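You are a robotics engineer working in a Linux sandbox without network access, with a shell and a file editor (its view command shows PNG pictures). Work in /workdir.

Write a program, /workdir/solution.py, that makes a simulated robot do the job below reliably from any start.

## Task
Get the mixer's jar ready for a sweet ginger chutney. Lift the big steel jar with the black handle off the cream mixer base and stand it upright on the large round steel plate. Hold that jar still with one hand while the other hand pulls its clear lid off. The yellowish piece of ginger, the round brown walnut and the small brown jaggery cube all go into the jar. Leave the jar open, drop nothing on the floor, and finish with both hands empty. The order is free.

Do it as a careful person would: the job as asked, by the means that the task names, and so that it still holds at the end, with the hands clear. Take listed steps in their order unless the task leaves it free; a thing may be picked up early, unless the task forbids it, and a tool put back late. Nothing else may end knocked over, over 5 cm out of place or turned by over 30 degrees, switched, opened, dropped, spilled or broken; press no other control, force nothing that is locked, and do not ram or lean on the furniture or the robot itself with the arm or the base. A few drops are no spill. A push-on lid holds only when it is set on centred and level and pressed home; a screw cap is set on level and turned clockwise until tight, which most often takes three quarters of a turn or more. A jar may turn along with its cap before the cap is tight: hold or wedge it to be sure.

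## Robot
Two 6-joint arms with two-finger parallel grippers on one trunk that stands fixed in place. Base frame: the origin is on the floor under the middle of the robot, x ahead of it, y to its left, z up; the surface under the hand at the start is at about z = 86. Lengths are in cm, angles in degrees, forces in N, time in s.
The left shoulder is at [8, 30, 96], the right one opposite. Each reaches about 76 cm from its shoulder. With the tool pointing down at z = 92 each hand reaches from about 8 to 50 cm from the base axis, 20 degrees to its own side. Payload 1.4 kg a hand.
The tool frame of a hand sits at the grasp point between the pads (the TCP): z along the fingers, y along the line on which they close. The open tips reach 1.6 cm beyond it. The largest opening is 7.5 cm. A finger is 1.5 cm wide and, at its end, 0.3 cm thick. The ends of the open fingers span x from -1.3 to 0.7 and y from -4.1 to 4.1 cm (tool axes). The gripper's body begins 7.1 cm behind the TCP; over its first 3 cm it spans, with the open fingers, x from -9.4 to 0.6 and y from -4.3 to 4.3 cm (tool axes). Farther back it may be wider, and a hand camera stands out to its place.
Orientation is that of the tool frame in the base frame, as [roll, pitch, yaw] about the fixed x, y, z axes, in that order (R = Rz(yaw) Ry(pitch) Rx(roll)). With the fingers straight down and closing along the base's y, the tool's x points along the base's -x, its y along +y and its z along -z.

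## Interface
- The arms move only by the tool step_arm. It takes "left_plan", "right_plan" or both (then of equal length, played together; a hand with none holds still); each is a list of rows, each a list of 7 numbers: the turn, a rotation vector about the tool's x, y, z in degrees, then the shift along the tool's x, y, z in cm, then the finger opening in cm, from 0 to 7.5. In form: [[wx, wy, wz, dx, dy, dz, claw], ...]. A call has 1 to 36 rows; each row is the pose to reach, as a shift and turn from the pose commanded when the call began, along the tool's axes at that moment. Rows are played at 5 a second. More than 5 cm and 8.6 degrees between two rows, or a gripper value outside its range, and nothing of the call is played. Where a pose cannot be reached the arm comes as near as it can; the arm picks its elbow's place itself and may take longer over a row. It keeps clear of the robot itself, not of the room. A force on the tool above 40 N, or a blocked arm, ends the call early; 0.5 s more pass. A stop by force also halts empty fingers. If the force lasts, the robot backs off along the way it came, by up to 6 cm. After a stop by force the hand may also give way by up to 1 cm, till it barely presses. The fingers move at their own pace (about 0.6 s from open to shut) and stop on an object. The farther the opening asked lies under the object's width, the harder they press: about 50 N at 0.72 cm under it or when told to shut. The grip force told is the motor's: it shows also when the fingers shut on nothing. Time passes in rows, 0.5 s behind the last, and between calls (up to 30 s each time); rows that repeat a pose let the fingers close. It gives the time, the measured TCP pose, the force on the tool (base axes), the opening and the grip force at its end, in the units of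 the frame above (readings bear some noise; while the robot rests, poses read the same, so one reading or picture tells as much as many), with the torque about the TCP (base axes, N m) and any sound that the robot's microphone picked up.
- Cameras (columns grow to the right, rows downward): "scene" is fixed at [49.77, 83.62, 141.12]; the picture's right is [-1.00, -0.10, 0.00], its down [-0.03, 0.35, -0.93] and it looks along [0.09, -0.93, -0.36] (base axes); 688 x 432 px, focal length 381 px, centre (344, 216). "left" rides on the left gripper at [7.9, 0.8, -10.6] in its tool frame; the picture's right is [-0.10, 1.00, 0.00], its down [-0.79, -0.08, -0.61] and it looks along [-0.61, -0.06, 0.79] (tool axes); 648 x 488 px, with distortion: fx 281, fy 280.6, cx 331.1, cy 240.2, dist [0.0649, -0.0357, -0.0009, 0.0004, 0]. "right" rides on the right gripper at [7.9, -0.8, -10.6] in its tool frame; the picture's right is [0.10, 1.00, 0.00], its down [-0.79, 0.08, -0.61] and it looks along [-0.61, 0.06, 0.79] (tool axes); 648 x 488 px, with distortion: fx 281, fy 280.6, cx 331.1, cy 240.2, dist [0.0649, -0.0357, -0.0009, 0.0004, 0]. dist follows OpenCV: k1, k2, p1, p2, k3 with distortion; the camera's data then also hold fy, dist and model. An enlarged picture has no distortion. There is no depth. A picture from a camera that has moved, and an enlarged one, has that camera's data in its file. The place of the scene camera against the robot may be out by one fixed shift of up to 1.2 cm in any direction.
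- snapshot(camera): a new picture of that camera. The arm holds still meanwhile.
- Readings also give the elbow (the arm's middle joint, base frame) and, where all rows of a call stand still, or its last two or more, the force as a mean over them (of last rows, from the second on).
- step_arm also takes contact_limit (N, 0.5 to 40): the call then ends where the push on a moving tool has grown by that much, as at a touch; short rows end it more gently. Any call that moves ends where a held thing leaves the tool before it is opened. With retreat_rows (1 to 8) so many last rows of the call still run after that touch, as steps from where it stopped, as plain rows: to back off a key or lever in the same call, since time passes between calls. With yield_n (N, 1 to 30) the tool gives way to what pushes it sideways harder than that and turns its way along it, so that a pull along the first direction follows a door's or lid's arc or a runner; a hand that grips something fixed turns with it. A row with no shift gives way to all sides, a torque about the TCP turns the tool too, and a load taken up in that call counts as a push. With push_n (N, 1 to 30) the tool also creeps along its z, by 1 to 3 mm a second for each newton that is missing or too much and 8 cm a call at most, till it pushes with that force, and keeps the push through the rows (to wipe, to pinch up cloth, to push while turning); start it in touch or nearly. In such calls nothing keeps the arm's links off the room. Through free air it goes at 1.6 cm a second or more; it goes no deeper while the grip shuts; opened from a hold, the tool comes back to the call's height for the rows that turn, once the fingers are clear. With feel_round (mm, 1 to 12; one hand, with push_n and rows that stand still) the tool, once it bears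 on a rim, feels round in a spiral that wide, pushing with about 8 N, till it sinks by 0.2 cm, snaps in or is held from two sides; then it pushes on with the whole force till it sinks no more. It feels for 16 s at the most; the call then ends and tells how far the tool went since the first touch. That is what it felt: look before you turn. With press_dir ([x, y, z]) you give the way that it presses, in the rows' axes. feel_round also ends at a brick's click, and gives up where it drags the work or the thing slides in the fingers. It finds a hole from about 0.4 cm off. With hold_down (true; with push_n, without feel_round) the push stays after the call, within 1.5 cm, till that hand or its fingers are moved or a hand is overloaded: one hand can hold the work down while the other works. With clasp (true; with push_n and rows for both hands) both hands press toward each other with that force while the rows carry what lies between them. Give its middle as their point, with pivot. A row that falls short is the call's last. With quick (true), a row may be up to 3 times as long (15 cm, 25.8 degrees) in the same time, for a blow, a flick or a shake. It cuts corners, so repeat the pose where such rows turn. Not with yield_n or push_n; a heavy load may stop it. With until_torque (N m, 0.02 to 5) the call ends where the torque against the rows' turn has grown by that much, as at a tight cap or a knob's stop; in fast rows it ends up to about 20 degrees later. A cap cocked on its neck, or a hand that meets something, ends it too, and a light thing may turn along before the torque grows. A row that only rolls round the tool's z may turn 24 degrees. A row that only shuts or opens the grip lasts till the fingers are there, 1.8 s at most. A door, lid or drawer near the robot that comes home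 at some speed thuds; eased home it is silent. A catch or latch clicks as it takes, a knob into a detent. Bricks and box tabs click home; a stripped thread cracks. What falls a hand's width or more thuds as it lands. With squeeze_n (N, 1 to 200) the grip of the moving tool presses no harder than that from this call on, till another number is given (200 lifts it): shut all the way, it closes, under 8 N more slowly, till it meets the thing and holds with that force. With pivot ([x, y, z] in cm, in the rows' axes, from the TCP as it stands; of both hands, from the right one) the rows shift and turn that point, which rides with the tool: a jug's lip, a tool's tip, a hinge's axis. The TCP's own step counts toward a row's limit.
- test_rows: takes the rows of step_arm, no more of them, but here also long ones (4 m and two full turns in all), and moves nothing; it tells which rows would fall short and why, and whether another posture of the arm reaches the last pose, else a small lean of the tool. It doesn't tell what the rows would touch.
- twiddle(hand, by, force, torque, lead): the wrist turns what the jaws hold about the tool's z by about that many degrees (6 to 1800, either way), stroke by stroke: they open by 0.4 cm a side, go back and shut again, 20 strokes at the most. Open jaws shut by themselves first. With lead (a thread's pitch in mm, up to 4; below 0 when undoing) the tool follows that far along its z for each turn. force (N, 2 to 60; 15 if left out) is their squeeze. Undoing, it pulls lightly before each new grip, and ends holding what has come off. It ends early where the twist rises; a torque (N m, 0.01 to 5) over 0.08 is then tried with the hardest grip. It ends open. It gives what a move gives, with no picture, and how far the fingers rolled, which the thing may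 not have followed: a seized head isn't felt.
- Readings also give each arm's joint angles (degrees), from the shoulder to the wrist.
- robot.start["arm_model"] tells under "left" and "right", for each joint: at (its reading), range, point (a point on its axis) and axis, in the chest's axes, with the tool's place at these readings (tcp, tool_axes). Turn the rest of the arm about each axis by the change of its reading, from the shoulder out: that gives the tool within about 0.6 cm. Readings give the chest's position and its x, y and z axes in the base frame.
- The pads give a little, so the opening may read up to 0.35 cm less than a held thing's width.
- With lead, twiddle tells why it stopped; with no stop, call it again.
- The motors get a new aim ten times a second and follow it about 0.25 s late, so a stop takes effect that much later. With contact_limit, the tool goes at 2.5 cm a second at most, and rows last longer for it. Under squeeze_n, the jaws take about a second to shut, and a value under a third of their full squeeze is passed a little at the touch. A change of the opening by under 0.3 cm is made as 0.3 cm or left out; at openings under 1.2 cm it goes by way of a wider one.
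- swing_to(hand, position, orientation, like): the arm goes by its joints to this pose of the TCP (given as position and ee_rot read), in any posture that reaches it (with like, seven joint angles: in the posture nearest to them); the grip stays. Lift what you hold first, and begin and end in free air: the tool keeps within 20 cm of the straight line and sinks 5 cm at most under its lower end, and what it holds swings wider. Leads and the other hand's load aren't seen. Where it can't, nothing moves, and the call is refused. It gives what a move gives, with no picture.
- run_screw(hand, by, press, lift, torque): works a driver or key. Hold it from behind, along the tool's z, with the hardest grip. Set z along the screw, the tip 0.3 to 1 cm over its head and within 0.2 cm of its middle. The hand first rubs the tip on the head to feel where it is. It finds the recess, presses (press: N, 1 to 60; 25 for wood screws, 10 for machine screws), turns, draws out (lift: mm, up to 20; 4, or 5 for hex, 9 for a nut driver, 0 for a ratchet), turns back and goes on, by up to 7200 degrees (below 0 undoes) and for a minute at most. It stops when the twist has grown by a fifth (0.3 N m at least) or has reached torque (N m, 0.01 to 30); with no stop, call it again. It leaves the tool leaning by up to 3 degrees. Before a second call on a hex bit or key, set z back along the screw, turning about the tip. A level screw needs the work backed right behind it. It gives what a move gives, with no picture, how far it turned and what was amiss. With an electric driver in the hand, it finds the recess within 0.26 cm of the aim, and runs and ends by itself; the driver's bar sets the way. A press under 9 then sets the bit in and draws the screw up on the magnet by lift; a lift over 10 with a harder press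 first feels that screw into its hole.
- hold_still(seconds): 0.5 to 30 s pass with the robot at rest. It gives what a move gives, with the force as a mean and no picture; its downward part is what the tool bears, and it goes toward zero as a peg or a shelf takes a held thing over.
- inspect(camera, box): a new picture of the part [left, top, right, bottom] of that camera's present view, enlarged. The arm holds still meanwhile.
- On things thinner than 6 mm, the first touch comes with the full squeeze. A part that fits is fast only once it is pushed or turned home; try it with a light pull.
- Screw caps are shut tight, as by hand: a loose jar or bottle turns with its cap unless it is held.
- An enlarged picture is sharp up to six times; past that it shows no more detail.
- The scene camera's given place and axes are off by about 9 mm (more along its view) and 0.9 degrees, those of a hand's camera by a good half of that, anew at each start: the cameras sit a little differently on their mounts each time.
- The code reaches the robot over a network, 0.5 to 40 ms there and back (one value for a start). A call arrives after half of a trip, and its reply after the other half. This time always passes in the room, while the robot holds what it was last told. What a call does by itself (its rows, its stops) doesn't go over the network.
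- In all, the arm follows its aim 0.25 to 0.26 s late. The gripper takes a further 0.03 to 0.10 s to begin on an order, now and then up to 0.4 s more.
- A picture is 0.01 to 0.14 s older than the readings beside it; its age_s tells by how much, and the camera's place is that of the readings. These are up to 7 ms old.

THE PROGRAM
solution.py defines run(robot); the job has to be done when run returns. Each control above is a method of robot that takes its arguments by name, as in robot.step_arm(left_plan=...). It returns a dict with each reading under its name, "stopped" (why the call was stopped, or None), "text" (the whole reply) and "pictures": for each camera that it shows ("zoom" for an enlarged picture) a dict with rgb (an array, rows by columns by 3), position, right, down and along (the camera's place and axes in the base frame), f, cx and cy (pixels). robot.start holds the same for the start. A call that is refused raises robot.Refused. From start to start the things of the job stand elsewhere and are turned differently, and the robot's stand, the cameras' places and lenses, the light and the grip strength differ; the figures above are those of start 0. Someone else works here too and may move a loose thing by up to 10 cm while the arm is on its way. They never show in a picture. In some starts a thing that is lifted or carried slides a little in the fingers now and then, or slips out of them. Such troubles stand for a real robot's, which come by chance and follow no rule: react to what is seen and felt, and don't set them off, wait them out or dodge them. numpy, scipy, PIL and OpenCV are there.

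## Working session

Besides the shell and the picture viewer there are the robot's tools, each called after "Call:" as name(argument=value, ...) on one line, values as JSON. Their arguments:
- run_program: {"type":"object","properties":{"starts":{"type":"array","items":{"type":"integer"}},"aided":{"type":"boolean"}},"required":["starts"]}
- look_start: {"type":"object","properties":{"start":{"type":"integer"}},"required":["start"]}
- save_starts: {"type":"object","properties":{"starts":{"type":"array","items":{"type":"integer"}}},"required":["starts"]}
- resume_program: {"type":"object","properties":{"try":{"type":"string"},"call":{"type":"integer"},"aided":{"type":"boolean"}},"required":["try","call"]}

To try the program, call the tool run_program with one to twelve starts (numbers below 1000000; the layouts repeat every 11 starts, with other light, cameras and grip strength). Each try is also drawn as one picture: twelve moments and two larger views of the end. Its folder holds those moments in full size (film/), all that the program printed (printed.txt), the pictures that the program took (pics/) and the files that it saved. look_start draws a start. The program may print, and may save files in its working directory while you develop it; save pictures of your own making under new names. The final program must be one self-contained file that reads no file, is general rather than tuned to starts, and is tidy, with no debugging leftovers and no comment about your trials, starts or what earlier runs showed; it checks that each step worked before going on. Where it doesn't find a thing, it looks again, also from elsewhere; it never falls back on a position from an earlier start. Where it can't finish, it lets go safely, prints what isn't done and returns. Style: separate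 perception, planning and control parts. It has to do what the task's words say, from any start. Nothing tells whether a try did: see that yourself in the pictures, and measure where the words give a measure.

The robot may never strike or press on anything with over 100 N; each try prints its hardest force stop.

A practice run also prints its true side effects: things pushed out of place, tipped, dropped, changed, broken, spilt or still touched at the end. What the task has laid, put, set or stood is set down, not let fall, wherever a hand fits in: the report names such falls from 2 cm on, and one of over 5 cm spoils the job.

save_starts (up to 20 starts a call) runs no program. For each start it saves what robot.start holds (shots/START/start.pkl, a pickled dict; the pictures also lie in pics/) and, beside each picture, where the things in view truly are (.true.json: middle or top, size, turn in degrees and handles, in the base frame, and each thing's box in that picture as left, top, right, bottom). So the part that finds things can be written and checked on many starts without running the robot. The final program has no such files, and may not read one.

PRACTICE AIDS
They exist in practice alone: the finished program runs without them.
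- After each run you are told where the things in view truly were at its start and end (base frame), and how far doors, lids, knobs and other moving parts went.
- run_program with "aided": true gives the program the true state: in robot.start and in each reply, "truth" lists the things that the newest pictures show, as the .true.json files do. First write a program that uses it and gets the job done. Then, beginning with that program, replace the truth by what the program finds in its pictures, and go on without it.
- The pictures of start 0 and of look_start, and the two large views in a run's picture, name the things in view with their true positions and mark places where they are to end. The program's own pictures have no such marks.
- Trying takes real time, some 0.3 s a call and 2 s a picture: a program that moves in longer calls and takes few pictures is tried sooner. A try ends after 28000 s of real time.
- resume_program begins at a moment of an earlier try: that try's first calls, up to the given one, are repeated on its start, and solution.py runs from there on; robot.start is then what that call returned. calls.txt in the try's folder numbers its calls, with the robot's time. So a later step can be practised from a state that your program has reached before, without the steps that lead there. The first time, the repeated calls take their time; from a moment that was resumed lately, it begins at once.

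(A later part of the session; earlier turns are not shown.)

```bash
cd /workdir && ls -la . tools exp data runs && cat tools/base.py
```

```text
.:
total 52
drwxr-xr-x 10 agent agent 4096 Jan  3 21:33 .
drwxr-xr-x 22 root  root  4096 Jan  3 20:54 ..
drwxr-xr-x  2 agent agent 4096 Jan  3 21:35 data
drwxr-xr-x  2 agent agent 4096 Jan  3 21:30 exp
drwxr-xr-x  2 agent agent 4096 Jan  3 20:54 pics
drwxr-xr-x 27 agent agent 4096 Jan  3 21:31 runs
drwxr-xr-x 20 agent agent 4096 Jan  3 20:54 shots
-rw-r--r--  1 agent agent 7933 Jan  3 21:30 solution.py
drwxr-xr-x  3 agent agent 4096 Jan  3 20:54 start0
drwxr-xr-x  2 agent agent 4096 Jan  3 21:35 tools
drwxr-xr-x  2 agent agent 4096 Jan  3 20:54 v

data:
total 142696
drwxr-xr-x  2 agent agent     4096 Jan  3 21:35 .
drwxr-xr-x 10 agent agent     4096 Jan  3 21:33 ..
-rw-r--r--  1 agent agent   356596 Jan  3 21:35 ba.pkl
-rw-r--r--  1 agent agent     9064 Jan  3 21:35 ba_res.pkl
-rw-r--r--  1 agent agent 14213361 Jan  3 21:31 s1.pkl
-rw-r--r--  1 agent agent 17791809 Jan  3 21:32 s10.pkl
-rw-r--r--  1 agent agent 14213112 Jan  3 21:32 s2.pkl
-rw-r--r--  1 agent agent 14215657 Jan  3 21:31 s22.pkl
-rw-r--r--  1 agent agent 14214249 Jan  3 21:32 s4.pkl
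-rw-r--r--  1 agent agent 14214171 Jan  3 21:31 s5.pkl
-rw-r--r--  1 agent agent 14215983 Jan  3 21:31 s6.pkl
-rw-r--r--  1 agent agent 14212994 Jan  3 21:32 s7.pkl
-rw-r--r--  1 agent agent 14213786 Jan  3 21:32 s8.pkl
-rw-r--r--  1 agent agent 14213625 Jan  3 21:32 s9.pkl

exp:
total 36
drwxr-xr-x  2 agent agent 4096 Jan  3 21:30 .
drwxr-xr-x 10 agent agent 4096 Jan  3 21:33 ..
-rw-r--r--  1 agent agent  779 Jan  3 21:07 e1.py
-rw-r--r--  1 agent agent 1109 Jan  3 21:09 e2.py
-rw-r--r--  1 agent agent  893 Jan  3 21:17 e3.py
-rw-r--r--  1 agent agent 1769 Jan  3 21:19 e4.py
-rw-r--r--  1 agent agent  787 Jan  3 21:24 e5.py
-rw-r--r--  1 agent agent  894 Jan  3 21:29 e6.py
-rw-r--r--  1 agent agent 1409 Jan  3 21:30 e7.py

runs:
total 108
drwxr-xr-x 27 agent agent 4096 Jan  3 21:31 .
drwxr-xr-x 10 agent agent 4096 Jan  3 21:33 ..
drwxr-xr-x  3 agent agent 4096 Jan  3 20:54 002_start21
drwxr-xr-x  3 agent agent 4096 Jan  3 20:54 003_start17
drwxr-xr-x  2 agent agent 4096 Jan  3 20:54 004_start0
drwxr-xr-x  2 agent agent 4096 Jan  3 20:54 004_start10
drwxr-xr-x  2 agent agent 4096 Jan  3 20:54 004_start7
drwxr-xr-x  4 agent agent 4096 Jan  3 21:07 005_start0
drwxr-xr-x  4 agent agent 4096 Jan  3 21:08 006_start0
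drwxr-xr-x  4 agent agent 4096 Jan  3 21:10 007_start0
drwxr-xr-x  4 agent agent 4096 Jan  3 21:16 008_start0
drwxr-xr-x  4 agent agent 4096 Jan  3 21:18 009_start0
drwxr-xr-x  4 agent agent 4096 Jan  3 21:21 010_start11
drwxr-xr-x  4 agent agent 4096 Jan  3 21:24 011_start11
drwxr-xr-x  4 agent agent 4096 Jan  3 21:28 012_start11
drwxr-xr-x  4 agent agent 4096 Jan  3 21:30 013_start0
drwxr-xr-x  4 agent agent 4096 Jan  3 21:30 013_start21
drwxr-xr-x  4 agent agent 4096 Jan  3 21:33 014_start1
drwxr-xr-x  4 agent agent 4096 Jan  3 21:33 014_start10
drwxr-xr-x  4 agent agent 4096 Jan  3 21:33 014_start2
drwxr-xr-x  4 agent agent 4096 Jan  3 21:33 014_start22
drwxr-xr-x  4 agent agent 4096 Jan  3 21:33 014_start4
drwxr-xr-x  4 agent agent 4096 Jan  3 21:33 014_start5
drwxr-xr-x  4 agent agent 4096 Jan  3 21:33 014_start6
drwxr-xr-x  4 agent agent 4096 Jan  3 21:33 014_start7
drwxr-xr-x  4 agent agent 4096 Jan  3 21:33 014_start8
drwxr-xr-x  4 agent agent 4096 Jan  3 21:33 014_start9

tools:
total 56
drwxr-xr-x  2 agent agent 4096 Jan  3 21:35 .
drwxr-xr-x 10 agent agent 4096 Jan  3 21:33 ..
-rw-r--r--  1 agent agent 2952 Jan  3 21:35 ba.py
-rw-r--r--  1 agent agent 1594 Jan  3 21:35 ba2.py
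-rw-r--r--  1 agent agent 6524 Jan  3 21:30 base.py
-rw-r--r--  1 agent agent  851 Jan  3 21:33 cam.py
-rw-r--r--  1 agent agent  787 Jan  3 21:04 kin.py
-rw-r--r--  1 agent agent  970 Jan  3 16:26 lay.py
-rw-r--r--  1 agent agent  626 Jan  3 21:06 mont.py
-rw-r--r--  1 agent agent 6607 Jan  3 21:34 per.py
-rw-r--r--  1 agent agent  892 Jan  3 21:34 t1.py
-rw-r--r--  1 agent agent  490 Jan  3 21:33 view.py
import numpy as np, pickle
from scipy.spatial.transform import Rotation as Rot
BASE={'left':np.array([6.,30,96]),'right':np.array([6.,-30,96])}
LO=np.array([-145,-88,14.5,-88,-88,-118.]);HI=np.array([145,118,175,88,88,118.])
def Rz(a): return Rot.from_euler('z',a,degrees=True).as_matrix()
def Ry(a): return Rot.from_euler('y',a,degrees=True).as_matrix()
T0=np.array([[0,0,1.],[0,1,0],[-1,0,0]])
def tool(head,pitch,roll=0): return Rz(head)@Ry(pitch)@T0@Rz(roll)
def fk(h,q):
    A=Rz(q[0]); p=BASE[h]+A@[2,0,0]
    A=A@Ry(q[1]); p=p+A@[0,0,26.4]
    A=A@Ry(q[2]-90); p=p+A@[24.5,0,6]
    A=A@Ry(q[3]); p=p+A@[7.4,0,0]
    A=A@Rz(q[4])@T0@Rz(q[5]); return p+A@[4.4,0,16.62],A
def ik(h,p,R):
    c=p-R@[4.4,0,16.62]-BASE[h]
    q1=np.degrees(np.arctan2(c[1],c[0])); M=Rz(-q1)@R; z=M[:,2]
    psi=np.degrees(np.arcsin(z[1])); th=np.arctan2(-z[2],z[0])
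    r=np.hypot(c[0],c[1])-2-7.4*np.cos(th); hh=c[2]+7.4*np.sin(th)
    d=np.hypot(r,hh); L=np.hypot(24.5,6)
    ce=(d*d-26.4**2-L*L)/(2*26.4*L)
    if abs(ce)>1: return None
    e=np.arccos(ce); q2=np.degrees(np.arctan2(r,hh)-np.arctan2(L*np.sin(e),26.4+L*np.cos(e)))
    q3=np.degrees(e+np.arctan2(6,24.5)); th=np.degrees(th)
    N=(Ry(th)@Rz(psi)@T0).T@M
    q=np.array([q1,q2,q3,th-(q2+q3-90),psi,np.degrees(np.arctan2(N[1,0],N[0,0]))])
    return q if np.all(q>=LO) and np.all(q<=HI) else None
def dirv(a): return np.array([np.cos(np.radians(a)),np.sin(np.radians(a)),0])
UP=np.array([0,0,1.])
np.set_printoptions(precision=1,suppress=True,linewidth=200)
class Bot:
    def __init__(s,robot,cmd=None):
        s.r=robot; s.last=robot.start; s.log=[]
        s.cmd={h:s.pose(h) for h in BASE}; s.claw={h:s.last[h+'_finger_gap'] if s.last[h+'_grasp_force']<5 else 0 for h in BASE}
        s.claw={h:min(7.5,max(0,c)) for h,c in s.claw.items()}
        s.T={}; s.note(robot.start)
    def note(s,r):
        for t in r.get('truth') or []: s.T[t['name']]=t
    def pose(s,h): return np.array(s.last[h+'_position']),Rot.from_euler('xyz',s.last[h+'_ee_rot'],degrees=True).as_matrix()
    def play(s,h,poses,claw=None,tag='',**kw):
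        if claw is not None: s.claw[h]=claw
        for i in range(0,len(poses),36):
            p0,R0=s.cmd[h]; ch=poses[i:i+36]
            rows=[[*map(float,Rot.from_matrix(R0.T@R).as_rotvec(degrees=True)),*map(float,R0.T@(p-p0)),float(s.claw[h])] for p,R in ch]
            r=s.r.step_arm(**{h+'_plan':rows},**kw); s.last=r; s.note(r); s.cmd[h]=ch[-1]
            if r['stopped']: break
        p,R=s.pose(h)
        extra=[l for l in r['text'].split('\n') if not l.startswith(('left_','right_','chest','time_s','left joints','right joints'))]
        if not getattr(s,'quiet',0) or r['stopped'] or extra: print(tag,h[0],'p',p,'err',p-s.cmd[h][0],Rot.from_matrix(R@s.cmd[h][1].T).as_rotvec(degrees=True),'F',r[h+'_ft_force'],'M',r[h+'_moment'],'gap',r[h+'_finger_gap'],r[h+'_grasp_force'],r['stopped'] or '',extra or '')
        if r['stopped']: s.cmd[h]=s.pose(h)
        return r
    def line(s,h,p,R=None,v=2.5,**kw):
        p0,R0=s.cmd[h]; R=R0 if R is None else R; p=np.array(p,float)
        w=Rot.from_matrix(R@R0.T).as_rotvec()
        n=int(max(np.linalg.norm(p-p0)/v,np.degrees(np.linalg.norm(w))/(v*2))*1.5)+1
        t=np.arange(1,n+1)/n; t=t*t*(3-2*t)
        return s.play(h,[(p0+a*(p-p0),Rot.from_rotvec(w*a).as_matrix()@R0) for a in t],**kw)
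    def joint(s,h,p,R,**kw):
        q0=ik(h,*s.cmd[h]); q1=ik(h,np.array(p,float),R); assert q1 is not None,('unreach',p)
        P=[fk(h,q0+(q1-q0)*a) for a in np.linspace(0,1,21)]
        m=max(max(np.linalg.norm(a[0]-b[0])/4.5,np.degrees(Rot.from_matrix(a[1].T@b[1]).magnitude())/8) for a,b in zip(P,P[1:]))
        n=int(m*20*1.5)+1; t=np.arange(1,n+1)/n; t=t*t*(3-2*t)
        return s.play(h,[fk(h,q0+(q1-q0)*a) for a in t],**kw)
    def fix(s,h,p,R,n=1,**kw):
        for _ in range(n):
            pm,Rm=s.pose(h); pc,Rc=s.cmd[h]
            s.line(h,pc+p-pm,R@Rm.T@Rc,tag='fix',**kw)
    def grip(s,h,c,**kw): return s.play(h,[s.cmd[h]]*2,claw=c,tag='grip',**kw)
    def keep(s,r,cam):
        s.note(r); pic=list(r['pictures'].values())[0]
        s.log.append(dict(cam=cam,pic=pic,truth=r.get('truth'),read={k:v for k,v in s.last.items() if k not in('pictures','truth','text')}))
        pickle.dump(s.log,open('log.pkl','wb')); return pic
    def snap(s,cam): return s.keep(s.r.snapshot(camera=cam),cam)
    def zoom(s,c,rad):
        if not hasattr(s,'sc'): s.sc=(s.r.start.get('pictures') or {}).get('scene') or s.snap('scene')
        p=s.sc; d=np.array(c)-p['position']; z=d@p['along']
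        u=p['cx']+p['f']*(d@p['right'])/z; v=p['cy']+p['f']*(d@p['down'])/z; k=p['f']*rad/z
        return s.keep(s.r.inspect(camera='scene',box=[int(max(0,u-k*1.59)),int(max(0,v-k)),int(min(688,u+k*1.59)),int(min(432,v+k))]),'zoom')
    def show(s,*names):
        for n in names:
            t=s.T.get(n); print('  T',n,t and [t[k] for k in('centre','yaw','tilt','foot_top_z')])
    def jar(s):
        t=s.T['big mixer jar']; c=np.array(t['centre'])-2.55*dirv(t['yaw']); c[2]-=7.5; return c,t['yaw']
def jac(h,q,off=np.zeros(3)):
    p0,R0=fk(h,q); J=np.zeros((6,6))
    for i in range(6):
        d=np.zeros(6); d[i]=.01; p,R=fk(h,q+d)
        J[:3,i]=(p+R@off-p0-R0@off)/100/np.radians(.01); J[3:,i]=Rot.from_matrix(R@R0.T).as_rotvec()/np.radians(.01)
    return J
def qread(b,h):
    a=b.last[h+'_joint angles']; s=1 if h=='right' else -1
    return np.array([s*a[0],a[1],a[3],a[4],-s*(a[5]-90),s*a[6]])
K=np.array([80,80,80,10,10,10.])
def loadq(h,q,F,at):
    p,R=fk(h,q); return np.degrees(jac(h,q,R.T@(at-p))[:3].T@F/K)
def both(b,P,**kw):
    args={}
    n=int(max(max(np.linalg.norm(ch[0][0]-b.cmd[h][0])/3,np.degrees(Rot.from_matrix(ch[0][1].T@b.cmd[h][1]).magnitude())/6) for h,ch in P.items()))+1
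    P={h:[(b.cmd[h][0]+(ch[0][0]-b.cmd[h][0])*i/n,Rot.from_rotvec(Rot.from_matrix(ch[0][1]@b.cmd[h][1].T).as_rotvec()*i/n).as_matrix()@b.cmd[h][1]) for i in range(1,n)]+ch for h,ch in P.items()}
    for h,ch in P.items():
        p0,R0=b.cmd[h]
        args[h+'_plan']=[[*map(float,Rot.from_matrix(R0.T@R).as_rotvec(degrees=True)),*map(float,R0.T@(p-p0)),float(b.claw[h])] for p,R in ch]; b.cmd[h]=ch[-1]
    r=b.r.step_arm(**args,**kw); b.last=r
    extra=[l for l in r['text'].split('\n') if not l.startswith(('left_','right_','chest','time_s','left joints','right joints'))]
    for h in P: print('  ',h[0],b.pose(h)[0],'err',b.pose(h)[0]-b.cmd[h][0],'F',r[h+'_ft_force'],'gap',r[h+'_finger_gap'],end='')
    print(' ',r['stopped'] or '',extra or '')
    return r
```

```bash
cd /workdir && cat tools/per.py && cat tools/ba.py && cat tools/ba2.py
```

```text
import numpy as np, cv2
from scipy.spatial.transform import Rotation
from scipy.optimize import least_squares
UP=np.array([0,0,1.])
def heading_vector(a):
    a=np.radians(a); return np.stack([np.cos(a),np.sin(a),np.zeros_like(a)],-1)
def bearing(v): return float(np.degrees(np.arctan2(v[1],v[0])))
def unit(v): return v/np.linalg.norm(v,axis=-1,keepdims=True)
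class View:
    def __init__(s,pic,tool=None,gap=7.5):
        s.f=np.array([pic['f'],pic.get('fy',pic['f'])]); s.centre=np.array([pic['cx'],pic['cy']])
        s.position=np.array(pic['position'],float); s.axes=Rotation.from_matrix(np.array([pic['right'],pic['down'],pic['along']]).T).as_matrix()
        rgb=np.ascontiguousarray(pic['rgb']); clear=np.full(rgb.shape[:2],255,np.uint8)
        if 'dist' in pic:
            K=np.array([[s.f[0],0,s.centre[0]],[0,s.f[1],s.centre[1]],[0,0,1]])
            rgb,clear=(cv2.undistort(a,K,np.array(pic['dist'],float)) for a in (rgb,clear))
        s.rgb=rgb
        if tool is not None:
            p,R=tool; g=gap/2
            parts=[[(.7,k*g,1.6),(.7,k*(g+.3),1.6),(.6,k*(g+2.8),-5),(.6,k*(g+2.8),-7.5),(-9.4,k*g,-5.5),(-9.4,k*g,-8),(-1.3,k*g,1.6)] for k in(1,-1)]
            parts.append([(x,y,z) for x in(.6,-9.4) for y in(-4.6,4.6) for z in(-5.4,-12)])
            for q in parts: cv2.fillConvexPoly(clear,cv2.convexHull(s.project(p+np.array(q)@R.T).astype(np.int32)),0)
        s.clear=cv2.erode(clear,np.ones((3,3)),borderValue=0)>250
        s._e={}
    def project(s,X):
        c=(X-s.position)@s.axes
        return s.centre+s.f*c[...,:2]/np.maximum(c[...,2:],1e-2)
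    def ray(s,px):
        a=(np.asarray(px,float)-s.centre)/s.f
        return unit(np.concatenate([a,np.ones_like(a[...,:1])],-1)@s.axes.T)
    def on_plane(s,px,z):
        d=s.ray(px); return s.position+d*((z-s.position[2])/np.minimum(d[...,2:],-1e-3))
    def sample(s,im,px):
        i=np.clip(np.rint(px[...,1]),0,im.shape[0]-1).astype(int); j=np.clip(np.rint(px[...,0]),0,im.shape[1]-1).astype(int); return im[i,j]
    def gradient(s):
        if 'g' not in s._e:
            im=cv2.GaussianBlur(np.log(s.rgb.astype(np.float32)+25),(0,0),1.0)
            s._e['g']=[cv2.Sobel(im,cv2.CV_32F,a,1-a,ksize=3)/8 for a in(1,0)]
        return s._e['g']
    def edges(s,spread):
        if 'raw' not in s._e:
            gx,gy=s.gradient()
            xx,yy,xy=(gx*gx).mean(2),(gy*gy).mean(2),(gx*gy).mean(2)
            ang=.5*np.arctan2(2*xy,xx-yy); mag=np.sqrt(xx+yy)
            v,u=np.mgrid[:mag.shape[0],:mag.shape[1]].astype(np.float32); c,n=np.cos(ang),np.sin(ang)
            ridge=(mag>=cv2.remap(mag,u+c,v+n,cv2.INTER_LINEAR))&(mag>=cv2.remap(mag,u-c,v-n,cv2.INTER_LINEAR))
            st=ridge*s.clear*mag**2/(mag**2+.022**2)
            s._e['raw']=[(st*np.cos(ang-a)**24).astype(np.float32) for a in np.arange(16)*np.pi/16]
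        if spread not in s._e:
            s._e[spread]=np.stack([np.minimum(1,cv2.GaussianBlur(e,(0,0),spread)*spread*2.5) for e in s._e['raw']],-1)
        return s._e[spread]
def ring(r,h,a0=0,a1=360,n=40):
    a=a0+(a1-a0)*(np.arange(n)+.5)/n; return r*heading_vector(a)+h*UP,heading_vector(a+90)
def seg(a,b,n):
    t=(np.arange(n)[:,None]+.5)/n; return a+t*(b-a),np.tile(unit(b-a),(n,1))
def join(parts): return tuple(np.concatenate(x) for x in zip(*parts))
def plate_outline(eye,R=12.2,r=10.9): return join([ring(R,1.6,n=72),ring(r,.35,bearing(eye)+70,bearing(eye)+290,n=24)])
def flank(eye,r0,h0,r1,h1,n):
    b=bearing(eye); a=np.degrees(np.arccos(min(.99,r1/np.hypot(*eye[:2]))))
    return [seg(r0*heading_vector(b+k*a)+h0*UP,r1*heading_vector(b+k*a)+h1*UP,n) for k in(1,-1)]
def behind(eye,P,r=6.5,top=16):
    d=P-eye; t=np.clip(-(d[:,:2]@eye[:2])/(d[:,:2]**2).sum(1),0,1); q=eye+t[:,None]*d
    return (np.hypot(q[:,0],q[:,1])<r)&(q[:,2]<top)
def handle_outline(eye,yaw):
    o=heading_vector(yaw)
    P,T=join([seg(10.85*o+6.2*UP,10.85*o+12.6*UP,10),seg(7*o+13.75*UP,9.7*o+13.75*UP,4),seg(6.6*o+5.05*UP,9.7*o+5.05*UP,4)])
    n=.83*unit(np.cross(T,P-eye)); P,T=join([(P+n,T),(P-n,T)]); k=~behind(eye,P)
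    return P[k],T[k]
def jar_outline(eye,yaw=None,lid=True,seated=True):
    b=bearing(eye); parts=flank(eye,6.0,4.6,6.55,14.6,16)
    if lid:
        parts+=[ring(6.9,15,b-70,b+70,14),ring(6.9,16,b-70,b+70,8)]
        if eye[2]>15: parts+=flank(eye,1.7,17.8,1.6,18.8,2)+[ring(1.5,19,b+140,b+220,3)]
    else: parts+=[ring(6.5,15,n=40) if eye[2]>15.5 else ring(6.5,15,b-70,b+70,16)]
    if seated: parts+=[ring(5.6,0,b-65,b+65,12),ring(5.4,1.4,b-65,b+65,12)]
    else: parts+=[ring(4.85,0,b-70,b+70,14)]
    if yaw is not None: parts.append(handle_outline(eye,yaw))
    return join(parts)
def normals(v,P,T):
    d=unit(v.project(P+.1*T)-v.project(P)+1e-9); return np.stack([-d[:,1],d[:,0]],-1)
def scores(v,outline,at,places,spread):
    P,T=outline; n=normals(v,P+at,T); k=np.rint(np.arctan2(n[:,1],n[:,0])*16/np.pi).astype(int)%16
    E=v.edges(spread); px=v.project(places[:,None]+P)
    i=np.clip(np.rint(px[...,1]),0,E.shape[0]-1).astype(int); j=np.clip(np.rint(px[...,0]),0,E.shape[1]-1).astype(int)
    return np.where(v.clear[i,j],E[i,j,k],.2).mean(1)
def search(v,model,guess,across,depth):
    d=np.linalg.norm(guess-v.position); a=(guess-v.position)/d; r=unit(np.cross(a,UP)); B=np.array([r,np.cross(r,a),a])
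    size=np.linalg.norm(model(v.position-guess)[0].std(0)); px=d/v.f[0]
    def grid(sa,sd,ra,rd):
        g=[np.arange(-np.ceil(q/s),np.ceil(q/s)+1)*s for s,q in((sa,ra),(sa,ra),(sd,rd))]
        return np.stack(np.meshgrid(*g),-1).reshape(-1,3)@B
    sa=max(2.5*px,across/14); sd=sa*d/size*.7
    G=guess+grid(sa,sd,across,depth); sc=scores(v,model(v.position-guess),guess,G,2.5); res=[]
    for _ in range(4):
        c=G[sc.argmax()]; sc[np.linalg.norm((G-c)@B.T/[sa,sa,sd],axis=1)<2.5]=0
        for f,sp in((.5,1.2),(.15,1.2)):
            g=c+grid(sa*f,sd*f,4*sa*f,4*sd*f); q=scores(v,model(v.position-c),c,g,sp); c=g[q.argmax()]
        res.append((q.max(),c))
    return max(res,key=lambda r:r[0])
def draw(v,outline,at,im=None,col=(0,255,0)):
    im=v.rgb.copy() if im is None else im
    for p in v.project(outline[0]+at):
        if abs(p).max()<2000: cv2.circle(im,(int(p[0]*8),int(p[1]*8)),7,col,-1,cv2.LINE_AA,3)
    return im
def load(e):
    h=e['cam']
    if h in('left','right'):
        r=e['read']; return View(e['pic'],(np.array(r[h+'_position']),Rotation.from_euler('xyz',r[h+'_ee_rot'],degrees=True).as_matrix()),r[h+'_finger_gap'])
    return View(e['pic'])
def truth(L):
    T={}
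    for e in L:
        for t in e['truth'] or []: T.setdefault(t['name']+(str(t['size'][0]) if t['name']=='lime' else ''),t)
    return T
import sys,pickle,time; sys.path.insert(0,'tools'); from view import *; from per import *
from base import fk,ik,Rot
np.set_printoptions(precision=1,suppress=True,linewidth=200)
sift=cv2.SIFT_create(1500,contrastThreshold=.015); cl=cv2.createCLAHE(2,(4,4))
def feats(v):
    k,d=sift.detectAndCompute(cl.apply(cv2.cvtColor(v.rgb,cv2.COLOR_RGB2GRAY)),cv2.erode(v.clear.astype(np.uint8),np.ones((15,15))))
    return np.array([a.pt for a in k]),np.sqrt(d/d.sum(1,keepdims=True))
def match(a,b):
    m=[x for x,y in cv2.BFMatcher().knnMatch(a.F[1],b.F[1],k=2) if x.distance<.75*y.distance]
    if len(m)<12: return None
    A=(a.F[0][[x.queryIdx for x in m]]-a.centre)/a.f; B=(b.F[0][[x.trainIdx for x in m]]-b.centre)/b.f
    A,B=unit(np.c_[A,np.ones(len(A))]),unit(np.c_[B,np.ones(len(B))])
    r=epi(A@a.axes.T,B@b.axes.T,b.position-a.position); k=(abs(r)<.05)&(np.linalg.norm(A-B,axis=1)>.01)
    if k.sum()<10: return None
    A,B=A[k],B[k]
    E,k=cv2.findEssentialMat(A[:,:2]/A[:,2:],B[:,:2]/B[:,2:],np.eye(3),cv2.RANSAC,.999,1.2/281); k=k.ravel()>0
    return (A[k][::k.sum()//60+1],B[k][::k.sum()//60+1]) if k.sum()>=10 else None
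def epi(a,b,t):
    t=unit(t); na,nb=np.cross(t,a),np.cross(t,b)
    return (na*b).sum(1)/np.sqrt((na**2).sum(1)+(nb**2).sum(1)+1e-4)
def anchors(v,T):
    out=[]; im=cv2.GaussianBlur(v.rgb.astype(np.float32),(0,0),.7); R,G,B=im[...,0],im[...,1],im[...,2]
    for names,w in ((['walnut','jaggery cube','ginger'],np.minimum(R-1.3*B,4*(R-G))),([n for n in T if n in('lime3.5','lime4.0')],np.minimum(G-1.3*B,4*(G-.85*R)))):
        n,lab,st,ce=cv2.connectedComponentsWithStats((w>18).astype(np.uint8))
        for nm in names:
            if nm=='ginger': continue
            X=np.array(T[nm]['centre']); p=v.project(X); d=np.linalg.norm(X-v.position); a=(281*T[nm]['size'][0]/d)**2*.85/max(.01,(X-v.position)@v.axes[:,2]/d)**3
            ok=[i for i in range(1,n) if .6*a<st[i,4]<1.7*a and np.linalg.norm(ce[i]-p)<35 and v.clear[lab==i].all() and .7<st[i,2]/st[i,3]<1.45]
            if ok: out.append((X,unit(np.c_[(ce[ok]-v.centre)/v.f,np.ones(len(ok))])))
    return out
if __name__=='__main__':
    D={}
    for s in [22,1,2,4,5,6,7,8,9,10]:
        L=pickle.load(open(f'data/s{s}.pkl','rb')); T=truth(L); V=[]
        for e in L[:15]:
            if e['cam'] not in('left','right'): continue
            v=load(e); v.h=e['cam']; a=e['read'][v.h+'_joint angles']; sg=1 if v.h=='right' else -1
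            v.q=np.array([sg*a[0],a[1],a[3],a[4],-sg*(a[5]-90),sg*a[6]]); v.F=feats(v); V.append(v)
        M=[(i,j,*m) for i in range(len(V)) for j in range(i) if np.linalg.norm(V[i].position-V[j].position)>2 and (m:=match(V[i],V[j])) is not None]
        D[s]=dict(V=[dict(h=v.h,q=v.q,p=v.position,R=v.axes,A=anchors(v,T)) for v in V],M=M)
        print(s,len(M),sum(len(m[2]) for m in M),sum(len(m[2]) for m in M if V[m[0]].h!=V[m[1]].h),[len(v['A']) for v in D[s]['V']])
    pickle.dump(D,open('data/ba.pkl','wb'))
from ba import *
D=pickle.load(open('data/ba.pkl','rb'))
def poses(V,x,play):
    out=[]
    for i,v in enumerate(V):
        y=x[:12] if v['h']=='left' else x[12:24]
        if 'm' not in v: p,R=fk(v['h'],v['q']); v['m']=(R.T@(v['p']-p),R.T@v['R'])
        dq=y[:6]+(x[24+6*i:30+6*i] if play else 0); key=(dq.tobytes(),y[6:].tobytes())
        if v.get('key')!=key:
            p,R=fk(v['h'],v['q']+dq); v['key']=key; v['val']=(p+R@(v['m'][0]+y[6:9]),R@v['m'][1]@Rot.from_rotvec(y[9:],degrees=True).as_matrix())
        out.append(v['val'])
    return out
def rob(r,c): return np.sign(r)*np.sqrt(np.log1p((r/c)**2))*c
def parts(d,x,play):
    P=poses(d['V'],x,play)
    e=np.concatenate([epi(A@P[i][1].T,B@P[j][1].T,P[j][0]-P[i][0]) for i,j,A,B in d['M']])*281
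    a=[]
    for v,(p,R) in zip(d['V'],P):
        for X,r in v['A']:
            q=(r-unit((X-p)@R))*281; a.append(q[np.linalg.norm(q,axis=1).argmin()])
    return e,np.concatenate(a)
if __name__=='__main__':
  res={}
  for s,d in D.items():
    sig=np.tile([1,1.5,1.5,3,3,3,.3,.3,.3,.5,.5,.5],2); x=np.zeros(24)
    for play,c in((0,6),(0,1.5),(1,1)):
        if play: x=np.r_[x,np.zeros(6*len(d['V']))]; sig=np.r_[sig,np.tile([.3,.4,.4,1,1,1],len(d['V']))]
        def f(x):
            e,a=parts(d,x,play); return np.r_[rob(e,c)/.7,rob(a,c*2)/1.5,x/sig]
        x=least_squares(f,x,max_nfev=10).x; e,a=parts(d,x,play)
        if c<2: print(s,play,'epi %.2f anch %.2f'%(np.median(abs(e)),np.median(abs(a))),x[:12],x[12:24],x[24:].reshape(-1,6).std(0) if play else '')
    res[s]=x
  pickle.dump(res,open('data/ba_res.pkl','wb'))
```

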